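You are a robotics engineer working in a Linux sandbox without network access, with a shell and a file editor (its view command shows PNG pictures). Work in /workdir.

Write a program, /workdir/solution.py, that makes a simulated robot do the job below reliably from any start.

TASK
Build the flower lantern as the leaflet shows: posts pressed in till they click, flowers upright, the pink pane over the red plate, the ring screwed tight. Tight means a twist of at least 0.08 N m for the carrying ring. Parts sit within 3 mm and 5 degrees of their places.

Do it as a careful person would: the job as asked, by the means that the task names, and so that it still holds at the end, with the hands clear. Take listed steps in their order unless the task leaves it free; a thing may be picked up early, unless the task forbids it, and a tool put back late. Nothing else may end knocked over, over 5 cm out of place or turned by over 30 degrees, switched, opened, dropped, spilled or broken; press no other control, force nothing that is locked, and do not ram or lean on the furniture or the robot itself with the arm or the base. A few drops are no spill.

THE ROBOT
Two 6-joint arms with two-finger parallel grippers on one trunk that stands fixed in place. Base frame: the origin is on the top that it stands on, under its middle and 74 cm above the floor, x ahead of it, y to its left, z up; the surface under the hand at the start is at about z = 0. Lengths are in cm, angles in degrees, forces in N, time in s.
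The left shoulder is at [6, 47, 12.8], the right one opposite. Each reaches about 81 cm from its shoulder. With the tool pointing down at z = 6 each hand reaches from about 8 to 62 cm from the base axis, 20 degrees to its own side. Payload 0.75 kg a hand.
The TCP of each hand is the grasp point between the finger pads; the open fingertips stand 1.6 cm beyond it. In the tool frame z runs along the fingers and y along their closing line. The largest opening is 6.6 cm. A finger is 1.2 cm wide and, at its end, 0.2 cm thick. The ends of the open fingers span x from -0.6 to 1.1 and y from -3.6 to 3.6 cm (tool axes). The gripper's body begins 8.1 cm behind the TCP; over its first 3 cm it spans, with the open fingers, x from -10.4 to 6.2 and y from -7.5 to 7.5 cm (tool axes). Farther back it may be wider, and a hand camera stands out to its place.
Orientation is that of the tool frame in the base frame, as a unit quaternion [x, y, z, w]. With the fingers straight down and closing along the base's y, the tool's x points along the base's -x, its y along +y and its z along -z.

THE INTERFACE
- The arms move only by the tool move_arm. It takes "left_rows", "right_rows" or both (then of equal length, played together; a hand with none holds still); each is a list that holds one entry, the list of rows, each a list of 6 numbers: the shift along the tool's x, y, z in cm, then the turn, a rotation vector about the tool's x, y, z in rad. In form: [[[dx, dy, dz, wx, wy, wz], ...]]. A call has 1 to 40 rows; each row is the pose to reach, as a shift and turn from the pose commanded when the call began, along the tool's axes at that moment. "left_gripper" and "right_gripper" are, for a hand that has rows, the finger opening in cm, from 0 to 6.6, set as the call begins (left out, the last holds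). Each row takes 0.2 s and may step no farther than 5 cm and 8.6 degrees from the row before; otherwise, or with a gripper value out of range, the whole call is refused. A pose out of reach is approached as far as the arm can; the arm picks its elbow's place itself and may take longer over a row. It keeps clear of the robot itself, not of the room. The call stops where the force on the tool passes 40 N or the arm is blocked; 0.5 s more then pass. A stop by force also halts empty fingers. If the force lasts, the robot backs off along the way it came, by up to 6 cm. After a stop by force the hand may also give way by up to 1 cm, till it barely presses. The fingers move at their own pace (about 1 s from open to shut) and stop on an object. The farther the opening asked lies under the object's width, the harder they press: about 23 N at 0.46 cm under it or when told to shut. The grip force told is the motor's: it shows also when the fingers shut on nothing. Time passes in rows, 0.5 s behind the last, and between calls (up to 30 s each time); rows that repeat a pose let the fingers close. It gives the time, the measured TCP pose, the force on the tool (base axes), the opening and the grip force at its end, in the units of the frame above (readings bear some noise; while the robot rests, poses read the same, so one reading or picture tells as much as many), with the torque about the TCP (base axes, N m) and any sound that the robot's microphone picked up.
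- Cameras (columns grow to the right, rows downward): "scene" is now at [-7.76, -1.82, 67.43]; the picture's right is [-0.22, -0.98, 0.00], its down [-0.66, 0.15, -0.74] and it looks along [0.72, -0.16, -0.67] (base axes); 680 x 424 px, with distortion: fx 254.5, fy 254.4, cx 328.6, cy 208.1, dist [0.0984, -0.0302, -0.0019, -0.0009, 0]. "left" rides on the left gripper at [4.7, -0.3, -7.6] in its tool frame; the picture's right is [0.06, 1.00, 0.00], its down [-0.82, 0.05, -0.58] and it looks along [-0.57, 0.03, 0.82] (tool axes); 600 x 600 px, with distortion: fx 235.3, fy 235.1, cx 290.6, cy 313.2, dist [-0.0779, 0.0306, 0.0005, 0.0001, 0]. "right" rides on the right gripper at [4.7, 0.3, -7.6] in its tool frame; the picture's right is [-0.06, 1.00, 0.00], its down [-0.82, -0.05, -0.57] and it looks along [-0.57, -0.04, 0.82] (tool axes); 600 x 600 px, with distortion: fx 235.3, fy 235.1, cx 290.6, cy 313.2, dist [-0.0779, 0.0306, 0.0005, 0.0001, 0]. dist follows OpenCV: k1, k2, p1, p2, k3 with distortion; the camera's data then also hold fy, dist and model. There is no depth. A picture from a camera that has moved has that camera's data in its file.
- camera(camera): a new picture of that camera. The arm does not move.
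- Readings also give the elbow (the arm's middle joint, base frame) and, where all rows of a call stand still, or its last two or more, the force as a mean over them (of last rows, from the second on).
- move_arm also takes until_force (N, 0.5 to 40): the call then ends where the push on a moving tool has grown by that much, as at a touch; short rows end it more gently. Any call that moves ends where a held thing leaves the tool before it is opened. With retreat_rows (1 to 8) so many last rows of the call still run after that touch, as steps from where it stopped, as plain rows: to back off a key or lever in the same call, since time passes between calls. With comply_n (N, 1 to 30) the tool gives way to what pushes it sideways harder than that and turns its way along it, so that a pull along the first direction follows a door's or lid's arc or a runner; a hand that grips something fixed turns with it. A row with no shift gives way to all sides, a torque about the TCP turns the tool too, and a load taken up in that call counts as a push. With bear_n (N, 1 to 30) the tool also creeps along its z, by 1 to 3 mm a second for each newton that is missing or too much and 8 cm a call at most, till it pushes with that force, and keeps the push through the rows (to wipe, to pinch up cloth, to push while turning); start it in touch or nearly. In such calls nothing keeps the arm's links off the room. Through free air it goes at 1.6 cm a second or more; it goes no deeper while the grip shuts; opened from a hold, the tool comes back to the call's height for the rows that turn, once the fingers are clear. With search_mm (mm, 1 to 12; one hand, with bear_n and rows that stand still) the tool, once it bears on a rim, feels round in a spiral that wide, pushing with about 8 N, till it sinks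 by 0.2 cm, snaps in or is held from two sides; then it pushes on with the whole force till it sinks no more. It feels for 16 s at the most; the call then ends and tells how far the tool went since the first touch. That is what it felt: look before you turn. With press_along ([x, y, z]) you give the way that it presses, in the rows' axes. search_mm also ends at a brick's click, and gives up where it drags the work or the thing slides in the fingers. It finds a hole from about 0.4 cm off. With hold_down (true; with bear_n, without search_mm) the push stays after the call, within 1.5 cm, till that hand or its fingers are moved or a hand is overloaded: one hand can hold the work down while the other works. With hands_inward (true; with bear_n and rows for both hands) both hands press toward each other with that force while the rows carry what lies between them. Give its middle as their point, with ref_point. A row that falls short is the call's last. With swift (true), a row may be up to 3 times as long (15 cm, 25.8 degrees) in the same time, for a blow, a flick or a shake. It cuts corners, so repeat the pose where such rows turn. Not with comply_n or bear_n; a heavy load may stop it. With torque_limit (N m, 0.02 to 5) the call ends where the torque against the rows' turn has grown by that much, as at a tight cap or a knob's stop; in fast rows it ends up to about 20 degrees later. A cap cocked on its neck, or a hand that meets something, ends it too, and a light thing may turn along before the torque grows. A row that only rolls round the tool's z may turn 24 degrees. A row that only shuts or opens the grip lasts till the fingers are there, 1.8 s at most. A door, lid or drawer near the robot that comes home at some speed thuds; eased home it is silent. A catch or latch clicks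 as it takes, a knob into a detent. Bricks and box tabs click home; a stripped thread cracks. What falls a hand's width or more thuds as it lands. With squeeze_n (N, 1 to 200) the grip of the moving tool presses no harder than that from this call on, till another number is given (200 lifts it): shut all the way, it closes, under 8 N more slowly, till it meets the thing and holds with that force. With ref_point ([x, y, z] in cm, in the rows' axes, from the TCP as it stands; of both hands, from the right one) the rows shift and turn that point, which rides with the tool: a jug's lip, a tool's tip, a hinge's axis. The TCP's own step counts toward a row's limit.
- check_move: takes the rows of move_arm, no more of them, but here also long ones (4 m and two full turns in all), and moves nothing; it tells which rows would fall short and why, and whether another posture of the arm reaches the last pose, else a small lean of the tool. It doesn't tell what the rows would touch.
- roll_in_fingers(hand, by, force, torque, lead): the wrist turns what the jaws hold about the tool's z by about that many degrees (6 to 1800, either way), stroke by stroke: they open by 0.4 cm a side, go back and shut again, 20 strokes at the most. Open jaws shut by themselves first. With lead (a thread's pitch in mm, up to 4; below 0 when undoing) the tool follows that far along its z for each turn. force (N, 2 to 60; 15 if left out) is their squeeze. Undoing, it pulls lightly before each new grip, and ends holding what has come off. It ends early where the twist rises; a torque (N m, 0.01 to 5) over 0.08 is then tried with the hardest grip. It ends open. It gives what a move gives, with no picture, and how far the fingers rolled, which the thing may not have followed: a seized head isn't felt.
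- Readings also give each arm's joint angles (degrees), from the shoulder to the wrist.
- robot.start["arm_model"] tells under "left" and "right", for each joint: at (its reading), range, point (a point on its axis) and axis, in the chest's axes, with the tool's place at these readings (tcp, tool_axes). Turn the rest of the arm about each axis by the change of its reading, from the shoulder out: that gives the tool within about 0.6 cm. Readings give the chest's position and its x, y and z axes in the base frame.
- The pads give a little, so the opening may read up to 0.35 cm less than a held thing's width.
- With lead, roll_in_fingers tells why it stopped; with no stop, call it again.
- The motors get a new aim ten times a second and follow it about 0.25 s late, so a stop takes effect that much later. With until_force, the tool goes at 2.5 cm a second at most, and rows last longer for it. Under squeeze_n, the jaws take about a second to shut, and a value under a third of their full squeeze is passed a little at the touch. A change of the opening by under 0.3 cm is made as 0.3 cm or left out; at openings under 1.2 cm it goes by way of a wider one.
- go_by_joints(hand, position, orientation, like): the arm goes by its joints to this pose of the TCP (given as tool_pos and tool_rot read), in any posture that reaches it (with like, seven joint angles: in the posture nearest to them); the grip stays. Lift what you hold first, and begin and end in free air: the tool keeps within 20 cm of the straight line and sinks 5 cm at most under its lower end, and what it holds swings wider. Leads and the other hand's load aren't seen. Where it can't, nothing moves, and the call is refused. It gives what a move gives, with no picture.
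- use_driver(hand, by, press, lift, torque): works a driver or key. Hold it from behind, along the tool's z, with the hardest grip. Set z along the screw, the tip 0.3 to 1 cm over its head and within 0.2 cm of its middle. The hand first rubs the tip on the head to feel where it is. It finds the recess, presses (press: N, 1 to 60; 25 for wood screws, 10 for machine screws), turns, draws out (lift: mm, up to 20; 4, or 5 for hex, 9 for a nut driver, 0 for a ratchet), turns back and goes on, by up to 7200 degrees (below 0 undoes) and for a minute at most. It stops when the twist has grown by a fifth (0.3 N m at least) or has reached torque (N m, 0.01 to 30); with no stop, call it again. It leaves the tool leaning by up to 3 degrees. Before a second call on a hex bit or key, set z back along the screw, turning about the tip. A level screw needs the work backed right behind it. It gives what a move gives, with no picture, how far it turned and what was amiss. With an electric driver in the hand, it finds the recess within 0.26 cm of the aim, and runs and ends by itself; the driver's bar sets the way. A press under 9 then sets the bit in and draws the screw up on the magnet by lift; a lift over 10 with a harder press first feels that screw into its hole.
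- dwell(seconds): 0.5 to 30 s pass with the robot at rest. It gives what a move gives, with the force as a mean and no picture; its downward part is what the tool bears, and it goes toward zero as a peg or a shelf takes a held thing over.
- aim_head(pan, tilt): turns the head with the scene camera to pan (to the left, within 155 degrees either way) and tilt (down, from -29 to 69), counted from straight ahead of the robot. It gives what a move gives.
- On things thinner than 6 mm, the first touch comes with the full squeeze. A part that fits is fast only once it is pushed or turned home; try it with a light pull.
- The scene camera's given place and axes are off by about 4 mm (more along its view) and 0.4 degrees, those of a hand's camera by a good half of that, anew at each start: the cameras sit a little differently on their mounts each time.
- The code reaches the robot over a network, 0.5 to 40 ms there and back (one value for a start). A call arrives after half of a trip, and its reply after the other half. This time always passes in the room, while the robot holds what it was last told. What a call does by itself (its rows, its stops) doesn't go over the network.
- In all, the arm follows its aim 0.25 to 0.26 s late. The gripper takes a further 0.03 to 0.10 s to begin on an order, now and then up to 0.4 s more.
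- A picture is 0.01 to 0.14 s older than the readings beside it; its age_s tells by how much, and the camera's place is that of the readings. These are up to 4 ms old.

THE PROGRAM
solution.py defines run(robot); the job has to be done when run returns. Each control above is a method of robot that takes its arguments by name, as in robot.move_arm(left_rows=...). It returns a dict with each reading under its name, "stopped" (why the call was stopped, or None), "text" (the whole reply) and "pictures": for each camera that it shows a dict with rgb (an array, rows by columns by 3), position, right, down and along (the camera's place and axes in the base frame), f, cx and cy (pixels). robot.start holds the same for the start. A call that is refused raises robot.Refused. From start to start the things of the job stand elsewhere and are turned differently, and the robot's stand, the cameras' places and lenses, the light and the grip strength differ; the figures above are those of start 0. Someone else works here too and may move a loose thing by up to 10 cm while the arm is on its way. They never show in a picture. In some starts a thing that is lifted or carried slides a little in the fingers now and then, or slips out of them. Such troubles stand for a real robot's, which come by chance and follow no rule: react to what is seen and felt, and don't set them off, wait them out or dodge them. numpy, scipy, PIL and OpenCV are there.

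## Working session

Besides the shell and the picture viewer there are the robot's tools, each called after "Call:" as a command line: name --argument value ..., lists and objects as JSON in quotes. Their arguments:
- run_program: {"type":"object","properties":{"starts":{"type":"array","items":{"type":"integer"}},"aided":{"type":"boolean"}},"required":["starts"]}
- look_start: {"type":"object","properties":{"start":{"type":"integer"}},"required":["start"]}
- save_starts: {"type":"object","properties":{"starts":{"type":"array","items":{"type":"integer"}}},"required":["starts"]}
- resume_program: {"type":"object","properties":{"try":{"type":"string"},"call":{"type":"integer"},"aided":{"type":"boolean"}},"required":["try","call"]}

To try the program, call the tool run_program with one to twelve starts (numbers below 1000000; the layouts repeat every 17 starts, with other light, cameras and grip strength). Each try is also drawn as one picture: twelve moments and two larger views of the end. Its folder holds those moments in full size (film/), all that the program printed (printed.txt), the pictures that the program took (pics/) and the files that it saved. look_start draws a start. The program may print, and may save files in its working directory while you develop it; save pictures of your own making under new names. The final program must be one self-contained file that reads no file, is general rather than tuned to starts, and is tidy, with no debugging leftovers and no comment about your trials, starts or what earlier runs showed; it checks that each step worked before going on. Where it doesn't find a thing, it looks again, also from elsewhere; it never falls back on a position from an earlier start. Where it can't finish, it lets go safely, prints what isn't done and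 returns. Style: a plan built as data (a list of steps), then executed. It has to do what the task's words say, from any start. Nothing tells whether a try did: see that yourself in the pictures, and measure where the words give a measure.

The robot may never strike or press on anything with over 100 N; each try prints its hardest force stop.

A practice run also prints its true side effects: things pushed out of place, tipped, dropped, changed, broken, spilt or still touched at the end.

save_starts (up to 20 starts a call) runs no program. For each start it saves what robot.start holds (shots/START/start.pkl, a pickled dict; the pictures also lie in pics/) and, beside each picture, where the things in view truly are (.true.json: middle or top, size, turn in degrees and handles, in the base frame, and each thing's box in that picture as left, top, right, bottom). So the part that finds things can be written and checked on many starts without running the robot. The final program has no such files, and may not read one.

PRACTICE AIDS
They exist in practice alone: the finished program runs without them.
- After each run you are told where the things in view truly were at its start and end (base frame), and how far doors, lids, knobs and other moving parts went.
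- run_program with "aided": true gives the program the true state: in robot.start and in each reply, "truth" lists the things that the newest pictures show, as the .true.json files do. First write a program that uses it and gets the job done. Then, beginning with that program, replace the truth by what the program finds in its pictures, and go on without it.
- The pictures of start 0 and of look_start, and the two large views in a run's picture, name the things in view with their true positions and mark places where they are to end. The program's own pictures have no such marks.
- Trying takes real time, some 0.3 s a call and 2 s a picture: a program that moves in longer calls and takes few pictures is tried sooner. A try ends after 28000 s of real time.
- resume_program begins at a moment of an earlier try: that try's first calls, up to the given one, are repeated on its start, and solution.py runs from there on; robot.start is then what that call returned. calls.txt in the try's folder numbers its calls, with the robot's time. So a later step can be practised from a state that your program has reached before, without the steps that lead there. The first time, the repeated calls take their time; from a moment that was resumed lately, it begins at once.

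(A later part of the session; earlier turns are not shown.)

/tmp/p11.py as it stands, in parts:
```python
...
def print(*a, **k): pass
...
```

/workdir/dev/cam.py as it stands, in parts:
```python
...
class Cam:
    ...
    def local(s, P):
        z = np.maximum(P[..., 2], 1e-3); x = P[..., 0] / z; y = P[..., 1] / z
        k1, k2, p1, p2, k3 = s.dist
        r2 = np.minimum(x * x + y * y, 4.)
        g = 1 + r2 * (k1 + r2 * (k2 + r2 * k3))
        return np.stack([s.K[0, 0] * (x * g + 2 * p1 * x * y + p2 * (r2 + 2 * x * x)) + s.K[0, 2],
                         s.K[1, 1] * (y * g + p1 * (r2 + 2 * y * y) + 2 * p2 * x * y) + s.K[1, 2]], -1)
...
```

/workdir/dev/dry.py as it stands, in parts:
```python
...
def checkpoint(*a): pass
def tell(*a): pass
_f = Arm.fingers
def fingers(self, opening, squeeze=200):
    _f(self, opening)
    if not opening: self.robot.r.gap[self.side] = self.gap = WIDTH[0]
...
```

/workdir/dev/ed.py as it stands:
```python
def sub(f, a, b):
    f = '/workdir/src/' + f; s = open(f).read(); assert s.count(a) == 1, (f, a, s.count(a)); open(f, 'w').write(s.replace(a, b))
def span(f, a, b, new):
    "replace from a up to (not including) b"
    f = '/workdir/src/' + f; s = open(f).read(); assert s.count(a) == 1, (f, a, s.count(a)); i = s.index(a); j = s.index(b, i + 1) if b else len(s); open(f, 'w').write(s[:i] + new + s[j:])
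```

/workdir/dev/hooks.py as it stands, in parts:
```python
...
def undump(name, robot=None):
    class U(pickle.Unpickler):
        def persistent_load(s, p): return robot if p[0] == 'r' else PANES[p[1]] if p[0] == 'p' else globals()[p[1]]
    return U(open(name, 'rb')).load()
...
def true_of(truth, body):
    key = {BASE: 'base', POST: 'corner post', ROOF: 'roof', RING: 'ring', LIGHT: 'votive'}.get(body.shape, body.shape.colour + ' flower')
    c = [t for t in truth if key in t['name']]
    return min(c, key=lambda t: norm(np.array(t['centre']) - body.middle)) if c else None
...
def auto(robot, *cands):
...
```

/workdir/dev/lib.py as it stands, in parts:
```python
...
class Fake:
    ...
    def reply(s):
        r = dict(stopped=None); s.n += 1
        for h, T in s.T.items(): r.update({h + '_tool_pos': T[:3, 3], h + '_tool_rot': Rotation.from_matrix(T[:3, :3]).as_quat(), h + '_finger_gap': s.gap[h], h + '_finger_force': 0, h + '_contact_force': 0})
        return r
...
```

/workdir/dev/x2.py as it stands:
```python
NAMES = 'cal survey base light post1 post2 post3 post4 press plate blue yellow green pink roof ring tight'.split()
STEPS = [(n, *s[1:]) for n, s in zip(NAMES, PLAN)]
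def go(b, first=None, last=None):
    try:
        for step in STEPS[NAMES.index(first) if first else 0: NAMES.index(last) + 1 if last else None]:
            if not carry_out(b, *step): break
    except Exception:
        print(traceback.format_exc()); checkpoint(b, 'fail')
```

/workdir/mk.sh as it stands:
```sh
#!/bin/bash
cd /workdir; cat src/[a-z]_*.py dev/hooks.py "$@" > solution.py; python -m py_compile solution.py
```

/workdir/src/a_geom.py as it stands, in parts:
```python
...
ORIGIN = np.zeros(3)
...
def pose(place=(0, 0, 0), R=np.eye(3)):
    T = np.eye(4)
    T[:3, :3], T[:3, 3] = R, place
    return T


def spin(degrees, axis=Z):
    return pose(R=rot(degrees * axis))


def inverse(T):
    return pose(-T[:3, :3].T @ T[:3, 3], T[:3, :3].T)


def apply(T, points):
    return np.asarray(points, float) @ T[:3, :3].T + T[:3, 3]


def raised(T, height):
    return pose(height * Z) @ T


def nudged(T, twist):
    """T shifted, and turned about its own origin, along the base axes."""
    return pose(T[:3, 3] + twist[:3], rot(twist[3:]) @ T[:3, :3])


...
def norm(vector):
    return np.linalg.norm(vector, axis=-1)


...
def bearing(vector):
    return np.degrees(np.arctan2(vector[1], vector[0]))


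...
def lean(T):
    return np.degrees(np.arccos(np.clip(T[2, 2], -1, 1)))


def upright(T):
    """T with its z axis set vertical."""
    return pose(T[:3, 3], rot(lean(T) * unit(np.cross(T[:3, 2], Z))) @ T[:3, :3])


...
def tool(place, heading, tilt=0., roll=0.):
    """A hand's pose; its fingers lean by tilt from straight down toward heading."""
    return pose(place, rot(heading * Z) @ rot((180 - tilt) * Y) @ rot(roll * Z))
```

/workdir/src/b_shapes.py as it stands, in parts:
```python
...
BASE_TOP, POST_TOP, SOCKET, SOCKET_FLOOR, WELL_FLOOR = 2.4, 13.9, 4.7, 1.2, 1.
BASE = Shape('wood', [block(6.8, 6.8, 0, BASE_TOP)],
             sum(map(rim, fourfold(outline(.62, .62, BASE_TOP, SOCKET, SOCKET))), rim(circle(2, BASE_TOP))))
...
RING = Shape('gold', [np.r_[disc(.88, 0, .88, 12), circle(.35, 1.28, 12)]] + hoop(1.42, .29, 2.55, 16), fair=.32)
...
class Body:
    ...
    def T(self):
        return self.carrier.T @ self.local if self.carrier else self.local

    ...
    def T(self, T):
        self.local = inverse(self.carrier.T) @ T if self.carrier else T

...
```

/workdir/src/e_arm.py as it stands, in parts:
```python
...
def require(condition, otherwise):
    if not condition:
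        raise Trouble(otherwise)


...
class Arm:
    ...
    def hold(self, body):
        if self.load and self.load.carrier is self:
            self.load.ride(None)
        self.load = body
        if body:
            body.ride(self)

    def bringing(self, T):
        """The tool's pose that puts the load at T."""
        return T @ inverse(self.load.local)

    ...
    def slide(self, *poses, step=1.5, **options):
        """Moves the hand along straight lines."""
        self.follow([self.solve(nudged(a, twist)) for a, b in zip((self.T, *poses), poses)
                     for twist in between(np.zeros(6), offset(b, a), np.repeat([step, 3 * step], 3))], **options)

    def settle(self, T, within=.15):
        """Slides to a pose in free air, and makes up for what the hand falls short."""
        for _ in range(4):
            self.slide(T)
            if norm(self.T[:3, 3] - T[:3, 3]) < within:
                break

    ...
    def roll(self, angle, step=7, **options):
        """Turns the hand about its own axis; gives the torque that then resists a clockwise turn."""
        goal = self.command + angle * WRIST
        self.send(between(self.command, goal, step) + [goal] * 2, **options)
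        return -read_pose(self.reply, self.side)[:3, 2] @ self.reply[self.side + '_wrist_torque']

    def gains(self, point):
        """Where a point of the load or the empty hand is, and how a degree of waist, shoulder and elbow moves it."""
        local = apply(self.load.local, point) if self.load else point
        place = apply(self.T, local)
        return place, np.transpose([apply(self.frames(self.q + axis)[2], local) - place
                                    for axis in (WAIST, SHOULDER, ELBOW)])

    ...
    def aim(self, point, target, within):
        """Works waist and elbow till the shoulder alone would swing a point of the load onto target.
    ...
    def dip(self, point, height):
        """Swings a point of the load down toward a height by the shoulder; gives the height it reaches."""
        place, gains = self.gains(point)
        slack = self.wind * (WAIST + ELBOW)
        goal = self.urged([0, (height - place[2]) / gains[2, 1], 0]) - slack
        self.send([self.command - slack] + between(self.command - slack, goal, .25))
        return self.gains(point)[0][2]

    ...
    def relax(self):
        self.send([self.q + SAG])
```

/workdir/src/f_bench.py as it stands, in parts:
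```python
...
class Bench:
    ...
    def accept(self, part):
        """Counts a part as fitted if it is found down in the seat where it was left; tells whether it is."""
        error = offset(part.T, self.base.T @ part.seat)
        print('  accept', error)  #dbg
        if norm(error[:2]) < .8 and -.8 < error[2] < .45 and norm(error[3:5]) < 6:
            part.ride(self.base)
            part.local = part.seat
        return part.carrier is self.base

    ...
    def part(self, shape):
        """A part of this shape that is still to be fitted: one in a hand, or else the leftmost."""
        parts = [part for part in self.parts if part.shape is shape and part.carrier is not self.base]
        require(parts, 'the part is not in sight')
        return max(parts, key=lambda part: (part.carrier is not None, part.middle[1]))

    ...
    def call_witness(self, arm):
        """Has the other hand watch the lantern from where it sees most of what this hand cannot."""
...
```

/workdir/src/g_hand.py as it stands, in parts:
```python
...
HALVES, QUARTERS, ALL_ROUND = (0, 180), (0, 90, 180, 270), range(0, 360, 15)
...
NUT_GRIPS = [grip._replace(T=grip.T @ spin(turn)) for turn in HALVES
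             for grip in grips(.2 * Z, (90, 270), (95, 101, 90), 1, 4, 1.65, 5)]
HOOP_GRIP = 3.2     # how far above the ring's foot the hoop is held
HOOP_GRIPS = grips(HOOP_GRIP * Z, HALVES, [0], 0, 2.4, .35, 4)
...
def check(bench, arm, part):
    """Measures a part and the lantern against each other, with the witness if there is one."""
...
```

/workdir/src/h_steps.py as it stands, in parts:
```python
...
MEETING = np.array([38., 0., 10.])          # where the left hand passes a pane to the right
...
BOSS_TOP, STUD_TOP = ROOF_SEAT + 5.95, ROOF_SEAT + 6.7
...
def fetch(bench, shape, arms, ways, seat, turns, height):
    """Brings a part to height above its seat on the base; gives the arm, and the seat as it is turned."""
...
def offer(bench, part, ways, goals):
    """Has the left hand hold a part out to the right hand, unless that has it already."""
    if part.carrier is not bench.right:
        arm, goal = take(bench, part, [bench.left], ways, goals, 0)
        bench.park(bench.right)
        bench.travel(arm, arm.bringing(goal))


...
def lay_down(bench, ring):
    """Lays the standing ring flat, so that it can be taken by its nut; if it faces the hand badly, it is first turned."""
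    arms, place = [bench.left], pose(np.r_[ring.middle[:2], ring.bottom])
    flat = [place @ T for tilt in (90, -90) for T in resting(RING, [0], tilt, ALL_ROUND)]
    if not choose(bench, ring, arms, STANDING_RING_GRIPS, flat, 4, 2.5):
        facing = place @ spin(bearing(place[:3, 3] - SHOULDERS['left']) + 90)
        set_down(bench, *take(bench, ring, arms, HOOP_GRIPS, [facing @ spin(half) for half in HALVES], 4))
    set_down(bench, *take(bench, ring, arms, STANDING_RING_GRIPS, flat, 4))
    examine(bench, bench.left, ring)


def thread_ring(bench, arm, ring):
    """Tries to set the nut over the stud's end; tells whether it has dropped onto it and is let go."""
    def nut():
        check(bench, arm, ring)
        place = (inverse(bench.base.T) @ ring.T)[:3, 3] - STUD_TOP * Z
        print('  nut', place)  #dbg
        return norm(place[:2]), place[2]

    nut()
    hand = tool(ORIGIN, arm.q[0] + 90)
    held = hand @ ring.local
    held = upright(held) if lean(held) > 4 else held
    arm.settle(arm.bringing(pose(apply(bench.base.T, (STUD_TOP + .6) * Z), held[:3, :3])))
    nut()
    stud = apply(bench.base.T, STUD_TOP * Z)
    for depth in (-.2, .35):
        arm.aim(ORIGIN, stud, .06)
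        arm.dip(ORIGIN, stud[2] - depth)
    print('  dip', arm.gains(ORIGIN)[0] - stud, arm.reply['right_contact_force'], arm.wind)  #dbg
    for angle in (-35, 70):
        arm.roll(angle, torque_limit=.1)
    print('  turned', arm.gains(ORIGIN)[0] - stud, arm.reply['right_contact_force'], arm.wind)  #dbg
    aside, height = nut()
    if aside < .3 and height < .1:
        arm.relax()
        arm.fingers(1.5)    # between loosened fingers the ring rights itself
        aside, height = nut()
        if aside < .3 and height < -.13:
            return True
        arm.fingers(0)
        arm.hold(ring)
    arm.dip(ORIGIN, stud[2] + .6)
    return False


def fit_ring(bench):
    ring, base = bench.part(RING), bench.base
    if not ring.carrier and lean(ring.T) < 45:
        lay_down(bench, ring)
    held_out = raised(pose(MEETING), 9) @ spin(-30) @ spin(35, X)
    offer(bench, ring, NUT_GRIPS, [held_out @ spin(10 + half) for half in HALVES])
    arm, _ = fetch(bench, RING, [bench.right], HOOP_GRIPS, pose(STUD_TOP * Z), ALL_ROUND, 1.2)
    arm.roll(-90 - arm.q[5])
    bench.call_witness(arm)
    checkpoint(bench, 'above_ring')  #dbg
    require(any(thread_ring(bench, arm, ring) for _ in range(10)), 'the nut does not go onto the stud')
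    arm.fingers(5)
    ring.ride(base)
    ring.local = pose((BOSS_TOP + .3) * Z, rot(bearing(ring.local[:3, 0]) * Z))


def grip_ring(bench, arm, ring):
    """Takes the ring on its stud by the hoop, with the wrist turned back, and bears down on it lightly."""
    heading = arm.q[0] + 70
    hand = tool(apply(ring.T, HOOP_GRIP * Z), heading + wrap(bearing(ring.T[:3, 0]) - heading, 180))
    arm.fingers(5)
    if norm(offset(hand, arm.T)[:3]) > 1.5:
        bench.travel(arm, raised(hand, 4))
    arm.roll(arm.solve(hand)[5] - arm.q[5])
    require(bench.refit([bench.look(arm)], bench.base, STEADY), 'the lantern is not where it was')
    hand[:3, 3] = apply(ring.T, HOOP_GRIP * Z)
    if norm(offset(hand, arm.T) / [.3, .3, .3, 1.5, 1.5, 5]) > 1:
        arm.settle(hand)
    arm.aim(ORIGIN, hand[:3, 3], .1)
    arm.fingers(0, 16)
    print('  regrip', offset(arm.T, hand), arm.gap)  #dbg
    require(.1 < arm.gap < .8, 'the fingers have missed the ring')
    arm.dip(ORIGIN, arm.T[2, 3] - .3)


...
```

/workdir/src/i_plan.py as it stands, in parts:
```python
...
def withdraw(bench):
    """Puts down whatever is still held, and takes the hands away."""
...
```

```bash
cd /workdir; sed -i "s/h + '_contact_force': 0})/h + '_contact_force': 0, h + '_wrist_torque': np.zeros(3)})/" dev/lib.py; cat >> /tmp/x.txt <<'EOF'
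EOF
sed -i 's/^def tell(\*a): pass/def tell(*a): pass\ndef thread_ring(*a): return True/' dev/dry.py; S="base light post1 post2 post3 post4 blue yellow green pink roof ring" python dev/dry.py 0 1 2 10 2>&1 | awk '/^start/{print;f=0} /^roof/{f=1;next} f' | head -70; cat /tmp/rb3.out
```

```text
start 0
  choose left cost 1.46 tilt 50 heading -4
  choose left cost 1.46 tilt 50 heading -4
  choose left cost 0.96 tilt 50 heading -4
  choose left cost 0.84 tilt 6 heading 15
  choose left cost 0.34 tilt 6 heading 15
  choose right cost 2.82 tilt 35 heading -22
  choose right cost 2.32 tilt 35 heading -22
  witness [-0. 24. 29.] tilt 60 faceon 0.71 [-42.41   6.86  88.89 -48.42  39.85  89.25] gap 4.3
ring calls 36 rows 275 cpu 8.2
start 1
  choose left cost 2.21 tilt 50 heading -2
  choose left cost 2.21 tilt 50 heading -2
  choose left cost 1.71 tilt 50 heading -2
  choose left cost 0.84 tilt 6 heading 15
  choose left cost 0.34 tilt 6 heading 15
  choose right cost 2.82 tilt 35 heading 158
  choose right cost 2.32 tilt 35 heading 158
  witness [ 0. 24. 29.] tilt 60 faceon 0.71 [-42.27   6.96  88.86 -48.57  39.91  89.47] gap 4.3
ring calls 36 rows 270 cpu 13.6
start 2
  choose left cost 1.30 tilt 50 heading -2
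  choose left cost 1.30 tilt 50 heading -2
  choose left cost 0.80 tilt 50 heading -2
  choose left cost 0.84 tilt 6 heading 15
  choose left cost 0.34 tilt 6 heading 15
  choose right cost 2.97 tilt 35 heading 158
  choose right cost 2.47 tilt 35 heading 158
  witness [-0. 24. 29.] tilt 60 faceon 0.72 [-41.41   5.75  90.38 -48.88  39.71  89.86] gap 4.5
ring calls 36 rows 272 cpu 7.6
start 10
  choose left cost 1.84 tilt 50 heading 0
  choose left cost 1.84 tilt 50 heading 0
  choose left cost 1.34 tilt 50 heading 0
  choose left cost 0.84 tilt 6 heading 15
  choose left cost 0.34 tilt 6 heading 15
  choose right cost 2.82 tilt 35 heading -22
  choose right cost 2.32 tilt 35 heading -22
  witness [-0. 24. 29.] tilt 60 faceon 0.71 [-42.31   6.98  88.77 -48.49  39.92  89.35] gap 4.2
ring calls 36 rows 266 cpu 14.4
 0 57 rating [0.46 0.5  0.56] nut err [0.02 0.23 0.32] wrong 1 lean err [1.54 3.48 9.22] t 2.3
 1 57 rating [0.46 0.51 0.57] nut err [0.03 0.21 0.63] wrong 4 lean err [ 1.92  5.56 13.82] t 1.7
 2 57 rating [0.48 0.53 0.58] nut err [0.02 0.25 0.59] wrong 2 lean err [ 1.34  3.55 14.57] t 1.8
```

```bash
cd /workdir; sed -i 's/STANDING_RING_GRIPS, flat, 4, 2.5)/STANDING_RING_GRIPS, flat, 4, 4.)/' src/h_steps.py; cat > dev/r2.py <<'EOF'
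def run(robot):
    b = auto(robot, *[('033_start%d' % k, 'above_ring') for k in (39, 17, 20, 21, 24, 26, 27)])
    arm = b.right; ring = arm.load; rng = np.random.default_rng(int(arm.q[0] * 100) % 1000)
    try:
        for trial in range(6):
            for k in range(6):
                ok = thread_ring(b, arm, ring); print('RESULT', trial, k, ok)
                if ok: break
            if not ok: break
            if trial == 5: break
            arm.fingers(2.4)
            hand = tool(apply(b.base.T, (BOSS_TOP + .4 + HOOP_GRIP) * Z), bearing(ring.T[:3, 0]) + 180 * round((bearing(-arm.T[:3, 0]) - bearing(ring.T[:3, 0])) / 180))
            tilt, dx = rng.uniform(-9, 9), rng.uniform(-.35, .35); print('PERTURB', tilt, dx)
            arm.settle(hand @ pose(dx * X) @ spin(tilt, Y)); arm.fingers(0); arm.hold(ring)
            arm.slide(raised(arm.T, 1.5), step=.5); arm.roll(-90 - arm.q[5]); arm.slide(nudged(arm.T, np.r_[rng.normal(size=2) * .5, 0, 0, 0, 0]))
    except Exception: print(traceback.format_exc())
EOF
./mk.sh dev/x2.py dev/r2.py; for k in 39 17 20 21 24 26 27; do grep "== above_ring" runs/033_start$k/log.txt | head -1; done
```

```text
== above_ring call 639 clock 988 real 2309 cpu 181
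== above_ring call 675 clock 1064 real 2418 cpu 269
== above_ring call 648 clock 988 real 2190 cpu 185
== above_ring call 624 clock 996 real 2241 cpu 207
== above_ring call 673 clock 1027 real 2427 cpu 214
== above_ring call 687 clock 1088 real 2365 cpu 226
== above_ring call 745 clock 1120 real 2375 cpu 214
```

Call:
resume_program --try "033_start39" --call 639 --aided true

```text
start 39: the program ran to its end; ended at 1040 s after 45 calls; force stops 0; side effects: ln ring is still touched; picture: runs/034_start39/film.png
truly, at the start (base frame, cm): lantern base middle [40.3, -5.8, 1.2], turned 127.0 degrees; flameless votive light middle [31.4, 35.4, 3.0], turned 44.0 degrees; blue flower pane middle [44.3, 20.0, 6.5], turned 92.0 degrees; yellow flower pane middle [57.1, 20.4, 6.5], turned 92.0 degrees; green flower pane middle [37.9, 19.8, 6.5], turned 92.0 degrees; pink flower pane middle [50.7, 20.2, 6.5], turned 92.0 degrees; lantern roof middle [51.5, -35.9, 4.3], turned -46.0 degrees; grooved corner post middle [37.5, -42.4, 7.5], turned 90.0 degrees; grooved corner post middle [37.5, -36.8, 7.5], turned 90.0 degrees; grooved corner post middle [37.5, -31.2, 7.5], turned 90.0 degrees; grooved corner post middle [37.5, -25.6, 7.5], turned 90.0 degrees; carrying ring middle [43.9, 34.3, 1.5], turned -151.0 degrees; flower lantern leaflet middle [17.8, -2.9, 13.3], turned 90.0 degrees; pane rack board middle [47.5, 25.1, 1.4], turned 92.0 degrees; post rack board middle [46.5, -34.0, 1.2], turned 90.0 degrees
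truly, at the end (base frame, cm): lantern base middle [40.1, -11.3, 1.2], turned 91.0 degrees; blue flower pane middle [35.3, -11.3, 8.0], turned 91.0 degrees; yellow flower pane middle [40.1, -16.0, 8.0], turned 1.0 degrees; green flower pane middle [39.9, -6.6, 8.0], turned 1.0 degrees; lantern roof middle [40.9, -10.6, 17.9], turned 36.0 degrees; grooved corner post middle [35.4, -16.1, 7.6], turned 91.0 degrees; grooved corner post middle [35.3, -6.7, 7.6], turned 91.0 degrees; grooved corner post middle [44.8, -15.9, 7.6], turned 91.0 degrees; grooved corner post middle [44.7, -6.5, 7.6], turned 91.0 degrees; carrying ring middle [40.7, -10.7, 23.1], turned -42.0 degrees; flower lantern leaflet middle [17.8, -2.9, 13.3], turned 90.0 degrees; post rack board middle [46.5, -34.0, 1.2], turned 90.0 degrees; pane rack board middle [47.5, 25.1, 1.4], turned 92.0 degrees
```

```bash
cd /workdir; cat runs/034_start39/log.txt | grep -vE "^    aim" | cut -c1-190
```

```text
resuming (np.float64(21.235769833766906), '033_start39', 'above_ring')
  refit wood [203] [0.62 0.79 0.61 0.66] 0.79 [ 0.38  0.12 -0.04  2.03 -0.99  0.52]
  refit wood [204] [0.83] 0.83 [ 0.11  0.17 -0.14  0.34  0.55 -0.06]
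  refit gold [203, 204] [0.52 0.48 0.53 0.45] 0.53 [-0.04  0.11 -0.   -2.59 -1.12 -2.6 ]
  joint 0.80
  rel gold [-0.15 -0.19 21.59] lean 5.4 err [-0.25 -0.09 -0.11] tilt 1 foot [20.7, 25.1] base [40.1, -11.3, 1.2] 91.0
  nut [ 0.03 -0.11  0.82]
  refit wood [205] [0.91] 0.91 [ 0.03  0.1  -0.01  0.23  0.03 -0.02]
  refit wood [206] [0.8] 0.80 [ 0.03  0.03 -0.1  -0.2   0.54 -0.11]
  refit gold [205, 206] [0.5  0.56 0.54 0.48] 0.56 [ 0.02  0.02  0.03 -1.54 -1.09 -1.48]
  joint 0.80
  rel gold [-0.32  0.07 21.55] lean 3.1 err [-0.22 -0.13 -0.05] tilt 7 foot [20.4, 25.2] base [40.1, -11.3, 1.2] 91.0
  nut [-0.03 -0.04  0.77]
  dip [0.04 0.15 0.03] [9.5, 10.7, 16.8] [ 0.01  1.34 -0.16 -0.05  0.28 -0.09]
  turned [ 0.22  0.22 -0.05] [-5.5, -6.5, 1.3] [-0.03  0.54  1.06  0.07 -0.52  0.3 ]
  refit wood [207] [0.91] 0.91 [ 0.01 -0.06  0.04 -0.5   0.59  0.18]
  refit wood [208] [0.82] 0.82 [ 0.15 -0.01 -0.11 -0.33 -0.11 -0.09]
  refit gold [207, 208] [0.54 0.55 0.5  0.42] 0.55 [ 0.   -0.22 -0.28  0.07  1.16 -0.87]
  joint 0.81
  rel gold [-0.04  0.2  20.4 ] lean 3.6 err [-0.14 -0.1  -0.2 ] tilt 1 foot [19.6, 24.0] base [40.1, -11.3, 1.2] 91.0
  nut [ 0.   -0.12 -0.37]
  refit wood [209] [0.9] 0.90 [-0.12  0.06 -0.05  0.47  0.22 -0.08]
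  refit wood [210] [0.81] 0.81 [ 0.24  0.05 -0.12 -0.15 -0.38 -0.05]
  refit gold [209, 210] [0.63 0.66 0.49] 0.66 [-0.03  0.09 -0.29  3.27  0.46  0.47]
  joint 0.82
  rel gold [ 0.02  0.04 20.49] lean 0.8 err [-0.08 -0.16 -0.11] tilt 0 foot [19.6, 23.9] base [40.1, -11.3, 1.2] 91.0
  nut [-0.04  0.04 -0.29]
RESULT 0 0 True
PERTURB -6.149629353228379 0.19864243612624688
  refit wood [211] [0.13 0.11 0.14 0.08] 0.00 [0. 0. 0. 0. 0. 0.]
  refit wood [212] [0.07 0.02 0.01 0.1 ] 0.00 [0. 0. 0. 0. 0. 0.]
Traceback (most recent call last):
  File "solution.py", line 1859, in run
    ok = thread_ring(b, arm, ring); print('RESULT', trial, k, ok)
  File "solution.py", line 1607, in thread_ring
    nut()
    ~~~^^
  File "solution.py", line 1602, in nut
    check(bench, arm, ring)
    ~~~~~^^^^^^^^^^^^^^^^^^
  File "solution.py", line 1375, in check
    require(seen, 'the lantern is not where it was')
    ~~~~~~~^^^^^^^^^^^^^^^^^^^^^^^^^^^^^^^^^^^^^^^^^
  File "solution.py", line 703, in require
    raise Trouble(otherwise)
<run_path>.Trouble: the lantern is not where it was
```

```bash
cd /workdir; cat > /tmp/e2.py <<'EOF'
exec(open('/workdir/dev/ed.py').read())
sub('h_steps.py', """    for angle in (-35, 70):
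        arm.roll(angle, torque_limit=.1)
""", """    arm.roll(-60, torque_limit=.1)      # backward, so that the thread cannot take the roof along
""")
sub('h_steps.py', "hand = tool(ORIGIN, arm.q[0] + 90)\n    held = hand @ ring.local\n    held = upright(held) if lean(held) > 4 else held", "held = tool(ORIGIN, arm.q[0] + 60) @ ring.local\n    held = upright(held) if lean(held) > 7 else held")
EOF
python /tmp/e2.py; sed -i 's/arm.roll(-90 - arm.q\[5\]); arm.slide(nudged/arm.slide(nudged/' dev/r2.py; ./mk.sh dev/x2.py dev/r2.py
```

```text
(no output)
```

Call:
resume_program --try "033_start39" --call 639 --aided true

```text
start 39: the program ran to its end; ended at 1025 s after 35 calls; force stops 0; side effects: none; picture: runs/035_start39/film.png
truly, at the start (base frame, cm): lantern base middle [40.3, -5.8, 1.2], turned 127.0 degrees; flameless votive light middle [31.4, 35.4, 3.0], turned 44.0 degrees; blue flower pane middle [44.3, 20.0, 6.5], turned 92.0 degrees; yellow flower pane middle [57.1, 20.4, 6.5], turned 92.0 degrees; green flower pane middle [37.9, 19.8, 6.5], turned 92.0 degrees; pink flower pane middle [50.7, 20.2, 6.5], turned 92.0 degrees; lantern roof middle [51.5, -35.9, 4.3], turned -46.0 degrees; grooved corner post middle [37.5, -42.4, 7.5], turned 90.0 degrees; grooved corner post middle [37.5, -36.8, 7.5], turned 90.0 degrees; grooved corner post middle [37.5, -31.2, 7.5], turned 90.0 degrees; grooved corner post middle [37.5, -25.6, 7.5], turned 90.0 degrees; carrying ring middle [43.9, 34.3, 1.5], turned -151.0 degrees; flower lantern leaflet middle [17.8, -2.9, 13.3], turned 90.0 degrees; pane rack board middle [47.5, 25.1, 1.4], turned 92.0 degrees; post rack board middle [46.5, -34.0, 1.2], turned 90.0 degrees
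truly, at the end (base frame, cm): lantern base middle [40.1, -11.3, 1.2], turned 91.0 degrees; blue flower pane middle [35.2, -11.3, 8.0], turned 91.0 degrees; green flower pane middle [39.9, -6.6, 8.0], turned 1.0 degrees; lantern roof middle [40.1, -11.2, 16.6], turned 1.0 degrees; grooved corner post middle [35.3, -16.1, 7.6], turned 91.0 degrees; grooved corner post middle [35.2, -6.7, 7.6], turned 91.0 degrees; grooved corner post middle [44.6, -6.6, 7.6], turned 91.0 degrees; carrying ring middle [64.3, -8.4, 0.6], turned 3.0 degrees; flower lantern leaflet middle [17.8, -2.9, 13.3], turned 90.0 degrees; post rack board middle [46.5, -34.0, 1.2], turned 90.0 degrees; pane rack board middle [47.5, 25.1, 1.4], turned 92.0 degrees
```

```bash
cd /workdir; cat runs/035_start39/log.txt | grep -vE "^    aim|refit|joint" | sed 's/ base \[.*//' | cut -c1-150
```

```text
resuming (np.float64(21.235769833766906), '033_start39', 'above_ring')
  rel gold [-0.15 -0.16 21.58] lean 5.5 err [-0.25 -0.06 -0.12] tilt 1 foot [20.7, 25.1]
  nut [ 0.02 -0.13  0.81]
  rel gold [-0.3  -0.11 21.51] lean 9.2 err [-0.1  -0.11  0.01] tilt 13 foot [20.2, 25.2]
  nut [-0.31  0.24  0.75]
  dip [ 0.25 -0.18  0.02] [4.8, 3.7, 10.7] [-0.01  1.3   0.09  0.25  0.33 -0.03]
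  turned [ 0.02 -0.37  0.01] [-12.1, -13.9, -5.0] [-0.09  0.84  0.82  0.42 -0.34 -0.18]
  rel gold [ 0.3  -0.45 20.73] lean 14.0 err [-0.2  -0.25 -0.07] tilt 13 foot [19.5, 24.6]
  nut [ 0.02 -0.29  0.02]
Traceback (most recent call last):
  File "solution.py", line 1857, in run
    ok = thread_ring(b, arm, ring); print('RESULT', trial, k, ok)
  File "solution.py", line 1623, in thread_ring
    aside, height = nut()
                    ~~~^^
  File "solution.py", line 1602, in nut
    check(bench, arm, ring)
    ~~~~~^^^^^^^^^^^^^^^^^^
  File "solution.py", line 1376, in check
  File "solution.py", line 703, in require
    raise Trouble(otherwise)
<run_path>.Trouble: the part is not where it should be
```

```bash
cd /workdir; cat runs/035_start39/log.txt | grep -E "refit gold|joint" | cut -c1-150; cat > /tmp/q1.py <<'EOF'
exec(open('/workdir/dev/lib.py').read())
for run, shots in (('035_start39', range(203, 211)), ('034_start39', range(203, 211))):
  for i in shots:
    s = undump(f'/workdir/runs/{run}/shot{i:03d}.pkl'); a = s['arms']['right']; ring = [t for t in s['things'] if t.shape is RING][0]
    tr = true_of(s['truth'], ring); base = [t for t in s['things'] if t.shape is BASE][0]
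    print(run, i, s['cam'], 'q', a['q'], 'hand z', a['T'][:3, 2], 'ring z', ring.T[:3, 2], 'in hand', (inverse(a['T']) @ ring.T)[:3, 2], (inverse(a['T']) @ ring.T)[:3, 3], 'base z', base.T[:3, 2], tr and (tr['tilt'], tr['yaw']))
EOF
python /tmp/q1.py; cat dev/sh.py
```

```text
  refit gold [203, 204] [0.49 0.48 0.46 0.46] 0.49 [-0.04  0.13 -0.01 -1.65 -0.31 -2.23]
  joint 0.79
  refit gold [205, 206] [0.54 0.66 0.51 0.45] 0.66 [-0.04  0.06  0.14  3.35  2.47 -1.05]
  joint 0.82
  refit gold [207, 208] [0.59 0.61 0.53 0.45] 0.61 [-0.04  0.02 -0.1   1.36  3.87  0.43]
  joint 0.84
  refit gold [209, 210] [0.21 0.19 0.24 0.19] 0.00 [0. 0. 0. 0. 0. 0.]
035_start39 203 right q [ 47.05  28.64  46.23   0.98 101.19 -90.64] hand z [-0.  0. -1.] ring z [ 0.06 -0.13  0.99] in hand [ 0.13  0.06 -0.99] [-0.1  -0.    3.21] base z [0.   0.05 1.  ] (1, -40.0)
035_start39 204 left q [ 47.05  28.64  46.26   0.98 101.16 -90.64] hand z [-0.  0. -1.] ring z [ 0.06 -0.13  0.99] in hand [ 0.13  0.06 -0.99] [-0.1  -0.    3.21] base z [-0.01  0.02  1.  ] (1, -40.0)
035_start39 205 right q [ 47.47  28.32  47.13   1.09 100.62 -58.23] hand z [-0.  0. -1.] ring z [-0.01 -0.1   1.  ] in hand [ 0.09  0.04 -1.  ] [-0.21 -0.06  3.22] base z [-0.01  0.01  1.  ] (13, -72.0)
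035_start39 206 left q [ 47.46  28.21  47.22   1.1  100.53 -58.24] hand z [-0.    0.01 -1.  ] ring z [-0.01 -0.1   1.  ] in hand [ 0.09  0.04 -1.  ] [-0.21 -0.06  3.22] base z [-0.  0.  1.] (13, -72.0)
035_start39 207 right q [  46.9    29.27   46.92    0.52  100.93 -117.93] hand z [-0.01 -0.02 -1.  ] ring z [ 0.16 -0.03  0.99] in hand [ 0.15  0.01 -0.99] [-0.29 -0.04  3.07] base z [-0. -0.  1.] (13, -13.0)
035_start39 208 left q [  46.9    29.27   46.92    0.52  100.93 -117.93] hand z [-0.01 -0.02 -1.  ] ring z [ 0.16 -0.03  0.99] in hand [ 0.15  0.01 -0.99] [-0.29 -0.04  3.07] base z [-0.01 -0.    1.  ] (13, -13.0)
035_start39 209 right q [  47.3    29.36   46.66    0.15  101.   -117.83] hand z [-0.   -0.02 -1.  ] ring z [ 0.24 -0.04  0.97] in hand [ 0.24  0.01 -0.97] [-0.18  0.06  3.24] base z [-0.01 -0.    1.  ] (101, 3.0)
035_start39 210 left q [  47.28   29.27   46.8     0.22  100.85 -117.84] hand z [-0.   -0.02 -1.  ] ring z [ 0.24 -0.04  0.97] in hand [ 0.24  0.01 -0.97] [-0.18  0.07  3.24] base z [-0.02 -0.    1.  ] (101, 3.0)
034_start39 203 right q [ 47.05  28.64  46.23   0.98 101.19 -90.64] hand z [-0.  0. -1.] ring z [ 0.06 -0.13  0.99] in hand [ 0.13  0.06 -0.99] [-0.1  -0.    3.21] base z [0.   0.05 1.  ] (1, -40.0)
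034_start39 204 left q [ 47.05  28.64  46.26   0.98 101.16 -90.64] hand z [-0.  0. -1.] ring z [ 0.06 -0.13  0.99] in hand [ 0.13  0.06 -0.99] [-0.1  -0.    3.21] base z [-0.01  0.01  1.  ] (1, -40.0)
034_start39 205 right q [ 49.49  32.31  40.42  -4.27 106.12 -87.18] hand z [ 0.03 -0.09 -1.  ] ring z [-0.  0.  1.] in hand [ 0.08  0.04 -1.  ] [-0.2  -0.07  3.21] base z [-0.01  0.01  1.  ] (7, -43.0)
034_start39 206 left q [ 49.49  32.29  40.39  -4.27 106.17 -87.18] hand z [ 0.03 -0.09 -1.  ] ring z [-0.  0.  1.] in hand [ 0.08  0.04 -1.  ] [-0.2  -0.07  3.21] base z [-0.01  0.    1.  ] (7, -43.0)
034_start39 207 right q [ 49.5   33.73  39.57  -4.18 106.49 -52.33] hand z [ 0.02 -0.1  -0.99] ring z [-0.04  0.06  1.  ] in hand [ 0.04  0.02 -1.  ] [-0.19 -0.09  3.17] base z [-0.01  0.    1.  ] (1, -77.0)
034_start39 208 left q [ 49.51  33.76  39.52  -4.18 106.51 -52.32] hand z [ 0.02 -0.1  -0.99] ring z [-0.04  0.06  1.  ] in hand [ 0.04  0.02 -1.  ] [-0.19 -0.09  3.17] base z [-0.    0.01  1.  ] (1, -77.0)
034_start39 209 right q [ 49.47  33.93  38.33  -4.07 107.3  -52.31] hand z [ 0.02 -0.1  -0.99] ring z [-0.01  0.06  1.  ] in hand [ 0.04  0.   -1.  ] [ 0.02 -0.    3.58] base z [-0.    0.01  1.  ] (0, -78.0)
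034_start39 210 left q [ 49.47  33.9   38.42  -4.07 107.24 -52.31] hand z [ 0.02 -0.1  -0.99] ring z [-0.01  0.06  1.  ] in hand [ 0.04  0.   -1.  ] [ 0.02 -0.    3.56] base z [0. 0. 1.] (0, -78.0)
exec(open('/workdir/dev/lib.py').read())
# sh.py run shot... : the shots with what the program believed
run = sys.argv[1]; ims = []
for i in sys.argv[2:]:
    if '_' in i: run = i; continue
    v = load(run, int(i)); th = [t for t in v.s['things'] if t.shape.colour != 'table']
    im = overlay(v, th, sc=1) if os.environ.get('O', '1') == '1' else v.rgb[..., ::-1].copy()
    cv2.putText(im, f"{run} {i} {v.s['cam']} call {v.s['call']}", (10, 20), 0, .6, (255, 255, 0), 2); ims.append(im)
    if os.environ.get('T'): print(i, [(t['name'][:14], t['centre'], t['yaw'], t['tilt']) for t in v.s['truth'] if os.environ['T'] in t['name']])
sheet(ims, min(len(ims), int(os.environ.get('C', 3))), cell=(640, 640))
```

```bash
cd /workdir; cat > /tmp/e3.py <<'EOF'
exec(open('/workdir/dev/ed.py').read())
span('h_steps.py', "def thread_ring(", "def fit_ring(", '''def thread_ring(bench, arm, ring):
    """Tries to set the nut over the stud's end; tells whether it has dropped onto it and is let go."""
    def has_dropped():
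        check(bench, arm, ring)
        place = (inverse(bench.base.T) @ ring.T)[:3, 3] - STUD_TOP * Z
        print('  nut', place)  #dbg
        return norm(place[:2]) < .3 and place[2] < -.15 and lean(ring.T) < 10

    check(bench, arm, ring)
    held = tool(ORIGIN, arm.q[0] + 60) @ ring.local
    held = upright(held) if lean(held) > 6 else held
    arm.settle(arm.bringing(pose(apply(bench.base.T, (STUD_TOP + .6) * Z), held[:3, :3])))
    check(bench, arm, ring)
    if lean(ring.T) > 8:
        return False
    stud = apply(bench.base.T, STUD_TOP * Z)
    for depth in (-.2, .35):
        arm.aim(ORIGIN, stud, .06)
        arm.dip(ORIGIN, stud[2] - depth)
    print('  dip', arm.gains(ORIGIN)[0] - stud, arm.reply['right_contact_force'], arm.wind, 'ecc', ring.local[:2, 3])  #dbg
    # Turned backward, the nut finds the stud but does not catch, so it can be lifted again.
    arm.roll(-np.degrees(.25 / np.clip(norm(ring.local[:2, 3]), .2, .6)), torque_limit=.1)
    print('  turned', arm.gains(ORIGIN)[0] - stud, arm.reply['right_contact_force'], arm.wind)  #dbg
    if has_dropped():
        arm.relax()
        arm.fingers(1.2)
        if has_dropped():
            return True
        arm.fingers(0)
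        arm.hold(ring)
    arm.dip(ORIGIN, stud[2] + .6)
    return False


''')
EOF
python /tmp/e3.py; ./mk.sh dev/x2.py dev/r2.py
```

```text
(no output)
```

Call:
resume_program --try "033_start39" --call 639 --aided true

```text
start 39: the program ran to its end; ended at 1071 s after 80 calls; force stops 0; side effects: ln ring is still touched; picture: runs/036_start39/film.png
truly, at the start (base frame, cm): lantern base middle [40.3, -5.8, 1.2], turned 127.0 degrees; flameless votive light middle [31.4, 35.4, 3.0], turned 44.0 degrees; blue flower pane middle [44.3, 20.0, 6.5], turned 92.0 degrees; yellow flower pane middle [57.1, 20.4, 6.5], turned 92.0 degrees; green flower pane middle [37.9, 19.8, 6.5], turned 92.0 degrees; pink flower pane middle [50.7, 20.2, 6.5], turned 92.0 degrees; lantern roof middle [51.5, -35.9, 4.3], turned -46.0 degrees; grooved corner post middle [37.5, -42.4, 7.5], turned 90.0 degrees; grooved corner post middle [37.5, -36.8, 7.5], turned 90.0 degrees; grooved corner post middle [37.5, -31.2, 7.5], turned 90.0 degrees; grooved corner post middle [37.5, -25.6, 7.5], turned 90.0 degrees; carrying ring middle [43.9, 34.3, 1.5], turned -151.0 degrees; flower lantern leaflet middle [17.8, -2.9, 13.3], turned 90.0 degrees; pane rack board middle [47.5, 25.1, 1.4], turned 92.0 degrees; post rack board middle [46.5, -34.0, 1.2], turned 90.0 degrees
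truly, at the end (base frame, cm): lantern base middle [40.5, -11.6, 1.2], turned 95.0 degrees; blue flower pane middle [35.7, -12.0, 8.0], turned 95.0 degrees; green flower pane middle [40.0, -7.0, 8.0], turned 5.0 degrees; pink flower pane middle [45.1, -11.2, 8.0], turned 95.0 degrees; lantern roof middle [41.8, -11.3, 18.2], turned 59.0 degrees; grooved corner post middle [36.2, -16.7, 7.6], turned 95.0 degrees; grooved corner post middle [35.3, -7.4, 7.6], turned 95.0 degrees; grooved corner post middle [44.7, -6.5, 7.6], turned 95.0 degrees; carrying ring middle [41.7, -11.3, 23.4], turned -12.0 degrees; flower lantern leaflet middle [17.8, -2.9, 13.3], turned 90.0 degrees; post rack board middle [46.5, -34.0, 1.2], turned 90.0 degrees; pane rack board middle [47.5, 25.1, 1.4], turned 92.0 degrees
```

```bash
cd /workdir; cat runs/036_start39/log.txt | grep -vE "^    aim|refit|joint" | sed 's/ base \[.*//' | cut -c1-150
```

```text
resuming (np.float64(21.235769833766906), '033_start39', 'above_ring')
  rel gold [-0.05 -0.24 21.54] lean 2.9 err [-0.15 -0.14 -0.16] tilt 1 foot [20.7, 25.1]
  rel gold [-0.39  0.24 21.32] lean 9.6 err [-0.19  0.04  0.02] tilt 14 foot [20.0, 25.1]
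RESULT 0 0 False
  rel gold [-0.47  0.2  21.56] lean 11.4 err [-0.17  0.   -0.04] tilt 15 foot [20.2, 25.3]
  rel gold [-0.2  -0.05 21.44] lean 1.2 err [-0.2  -0.05 -0.06] tilt 3 foot [20.4, 24.9]
  dip [-0.08  0.08 -0.26] [4.7, 4.2, 7.2] [-0.01  0.85  0.11  0.42  0.11 -0.32] ecc [-0.37 -0.02]
   [963] STOP stopped in row 3 (right hand): the torque grew by the amount asked; the commanded pose is now the measured one
  turned [ 0.23 -0.2  -0.24] [0.4, -0.6, -0.2] [0.   1.   0.45 0.   0.   0.  ]
  rel gold [ 0.01  0.06 20.49] lean 0.6 err [ 0.01 -0.14 -0.11] tilt 0 foot [19.6, 24.0]
  nut [-0.07  0.   -0.29]
  rel gold [-0.03  0.03 20.5 ] lean 0.7 err [ 0.07 -0.07 -0.1 ] tilt 0 foot [19.6, 23.9]
  nut [-0.04 -0.03 -0.28]
RESULT 0 1 True
PERTURB -6.149629353228379 0.19864243612624688
  rel gold [ 0.36  0.12 20.46] lean 3.0 err [-0.34 -0.58 -1.34] tilt 1 foot [20.8, 25.2]
  rel gold [ 0.46  1.02 20.78] lean 2.2 err [-0.24  0.12 -1.92] tilt 7 foot [21.5, 26.2]
  dip [ 0.1  -0.01 -0.16] [-9.2, -9.8, -6.3] [ 0.04  1.1  -0.14  0.01  0.12  0.18] ecc [0.23 0.02]
  turned [ 0.4   0.26 -0.42] [7.5, 6.5, 5.7] [ 0.02  0.26  0.84  0.06 -0.31  0.24]
Traceback (most recent call last):
  File "solution.py", line 1858, in run
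    ok = thread_ring(b, arm, ring); print('RESULT', trial, k, ok)
  File "solution.py", line 1622, in thread_ring
    if has_dropped():
       ~~~~~~~~~~~^^
  File "solution.py", line 1602, in has_dropped
    check(bench, arm, ring)
    ~~~~~^^^^^^^^^^^^^^^^^^
  File "solution.py", line 1375, in check
    require(seen, 'the lantern is not where it was')
    ~~~~~~~^^^^^^^^^^^^^^^^^^^^^^^^^^^^^^^^^^^^^^^^^
  File "solution.py", line 703, in require
    raise Trouble(otherwise)
<run_path>.Trouble: the lantern is not where it was
```

```bash
cd /workdir; cat > /tmp/e4.py <<'EOF'
exec(open('/workdir/dev/ed.py').read())
span('h_steps.py', "def thread_ring(", "def grip_ring(", '''def has_caught(bench, arm, ring):
    """Looks whether the nut has dropped over the stud's end."""
    check(bench, arm, ring)
    place = (inverse(bench.base.T) @ ring.T)[:3, 3] - STUD_TOP * Z
    print('  nut', place)  #dbg
    return norm(place[:2]) < .3 and place[2] < -.15 and lean(ring.T) < 10


def thread_ring(bench, arm, ring):
    """Holds the ring upright, bears on the stud with it and turns it; tells whether the thread has caught."""
    check(bench, arm, ring)
    held = tool(ORIGIN, arm.q[0] + 100) @ ring.local
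    held = upright(held) if lean(held) > 6 else held
    arm.settle(arm.bringing(pose(apply(bench.base.T, (STUD_TOP + .6) * Z), held[:3, :3])))
    check(bench, arm, ring)
    if lean(ring.T) > 8:
        return False
    stud = apply(bench.base.T, STUD_TOP * Z)
    for depth in (-.2, .35):
        arm.aim(ORIGIN, stud, .06)
        arm.dip(ORIGIN, stud[2] - depth)
    print('  dip', arm.gains(ORIGIN)[0] - stud, arm.reply['right_contact_force'], arm.wind, 'ecc', ring.local[:2, 3])  #dbg
    off_axis = np.clip(norm(ring.local[:2, 3]), .1, .6)     # the turn must not swing the nut far aside
    arm.roll(np.degrees(.3 / off_axis), torque_limit=.1)
    print('  turned', arm.gains(ORIGIN)[0] - stud, arm.reply['right_contact_force'], arm.wind)  #dbg
    if has_caught(bench, arm, ring):
        return True
    arm.dip(ORIGIN, stud[2] + .3)       # a nut that has caught unseen now takes the roof along
    caught = has_caught(bench, arm, ring)
    arm.dip(ORIGIN, stud[2] + (-.3 if caught else .6))
    return caught


def fit_ring(bench):
    ring = bench.part(RING)
    require(ring.carrier or ring.bottom < POST_TOP, 'the ring lies on the roof')
    if not ring.carrier and lean(ring.T) < 45:
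        lay_down(bench, ring)
    held_out = raised(pose(MEETING), 9) @ spin(-30) @ spin(35, X)
    offer(bench, ring, NUT_GRIPS, [held_out @ spin(10 + half) for half in HALVES])
    arm, _ = fetch(bench, RING, [bench.right], HOOP_GRIPS, pose(STUD_TOP * Z), ALL_ROUND, 1.2)
    arm.roll(-90 - arm.q[5])
    bench.call_witness(arm)
    checkpoint(bench, 'above_ring')  #dbg
    require(any(thread_ring(bench, arm, ring) for _ in range(12)), 'the thread does not catch')
    arm.relax()
    arm.fingers(5)
    ring.seat = pose((BOSS_TOP + .4) * Z) @ spin(bearing((inverse(bench.base.T) @ ring.T)[:3, 0]))
    ring.T = bench.base.T @ ring.seat
    check(bench, arm, ring)
    require(bench.accept(ring), 'the ring does not stand on its stud')


''')
sub('f_bench.py', "norm(error[3:5]) < 6:", "norm(error[3:5]) < (15 if part.shape is RING else 6):")
EOF
python /tmp/e4.py; cat > dev/r2.py <<'EOF'
def run(robot):
    b = auto(robot, *[('033_start%d' % k, 'above_ring') for k in (39, 17, 20, 21, 24, 26, 27)])
    go(b, 'ring', 'tight'); withdraw(b)
EOF
./mk.sh dev/x2.py dev/r2.py
```

```text
(no output)
```

Call:
resume_program --try "033_start39" --call 639 --aided true

```text
start 39: the program ran to its end; ended at 1356 s after 183 calls; force stops 0; side effects: none; picture: runs/037_start39/film.png
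truly, at the start (base frame, cm): lantern base middle [40.3, -5.8, 1.2], turned 127.0 degrees; flameless votive light middle [31.4, 35.4, 3.0], turned 44.0 degrees; blue flower pane middle [44.3, 20.0, 6.5], turned 92.0 degrees; yellow flower pane middle [57.1, 20.4, 6.5], turned 92.0 degrees; green flower pane middle [37.9, 19.8, 6.5], turned 92.0 degrees; pink flower pane middle [50.7, 20.2, 6.5], turned 92.0 degrees; lantern roof middle [51.5, -35.9, 4.3], turned -46.0 degrees; grooved corner post middle [37.5, -42.4, 7.5], turned 90.0 degrees; grooved corner post middle [37.5, -36.8, 7.5], turned 90.0 degrees; grooved corner post middle [37.5, -31.2, 7.5], turned 90.0 degrees; grooved corner post middle [37.5, -25.6, 7.5], turned 90.0 degrees; carrying ring middle [43.9, 34.3, 1.5], turned -151.0 degrees; flower lantern leaflet middle [17.8, -2.9, 13.3], turned 90.0 degrees; pane rack board middle [47.5, 25.1, 1.4], turned 92.0 degrees; post rack board middle [46.5, -34.0, 1.2], turned 90.0 degrees
truly, at the end (base frame, cm): lantern base middle [40.1, -11.4, 1.2], turned 90.0 degrees; blue flower pane middle [35.2, -11.3, 8.0], turned 91.0 degrees; yellow flower pane middle [40.1, -16.1, 8.0], turned 0.0 degrees; green flower pane middle [39.9, -6.7, 8.0], turned 1.0 degrees; lantern roof middle [40.0, -11.4, 16.6], turned -1.0 degrees; grooved corner post middle [35.3, -16.1, 7.6], turned 90.0 degrees; grooved corner post middle [35.3, -6.7, 7.6], turned 90.0 degrees; grooved corner post middle [44.7, -6.6, 7.6], turned 90.0 degrees; carrying ring middle [40.0, -11.3, 21.4], turned -31.0 degrees; post rack board middle [46.5, -34.0, 1.2], turned 90.0 degrees; pane rack board middle [47.5, 25.1, 1.4], turned 92.0 degrees
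```

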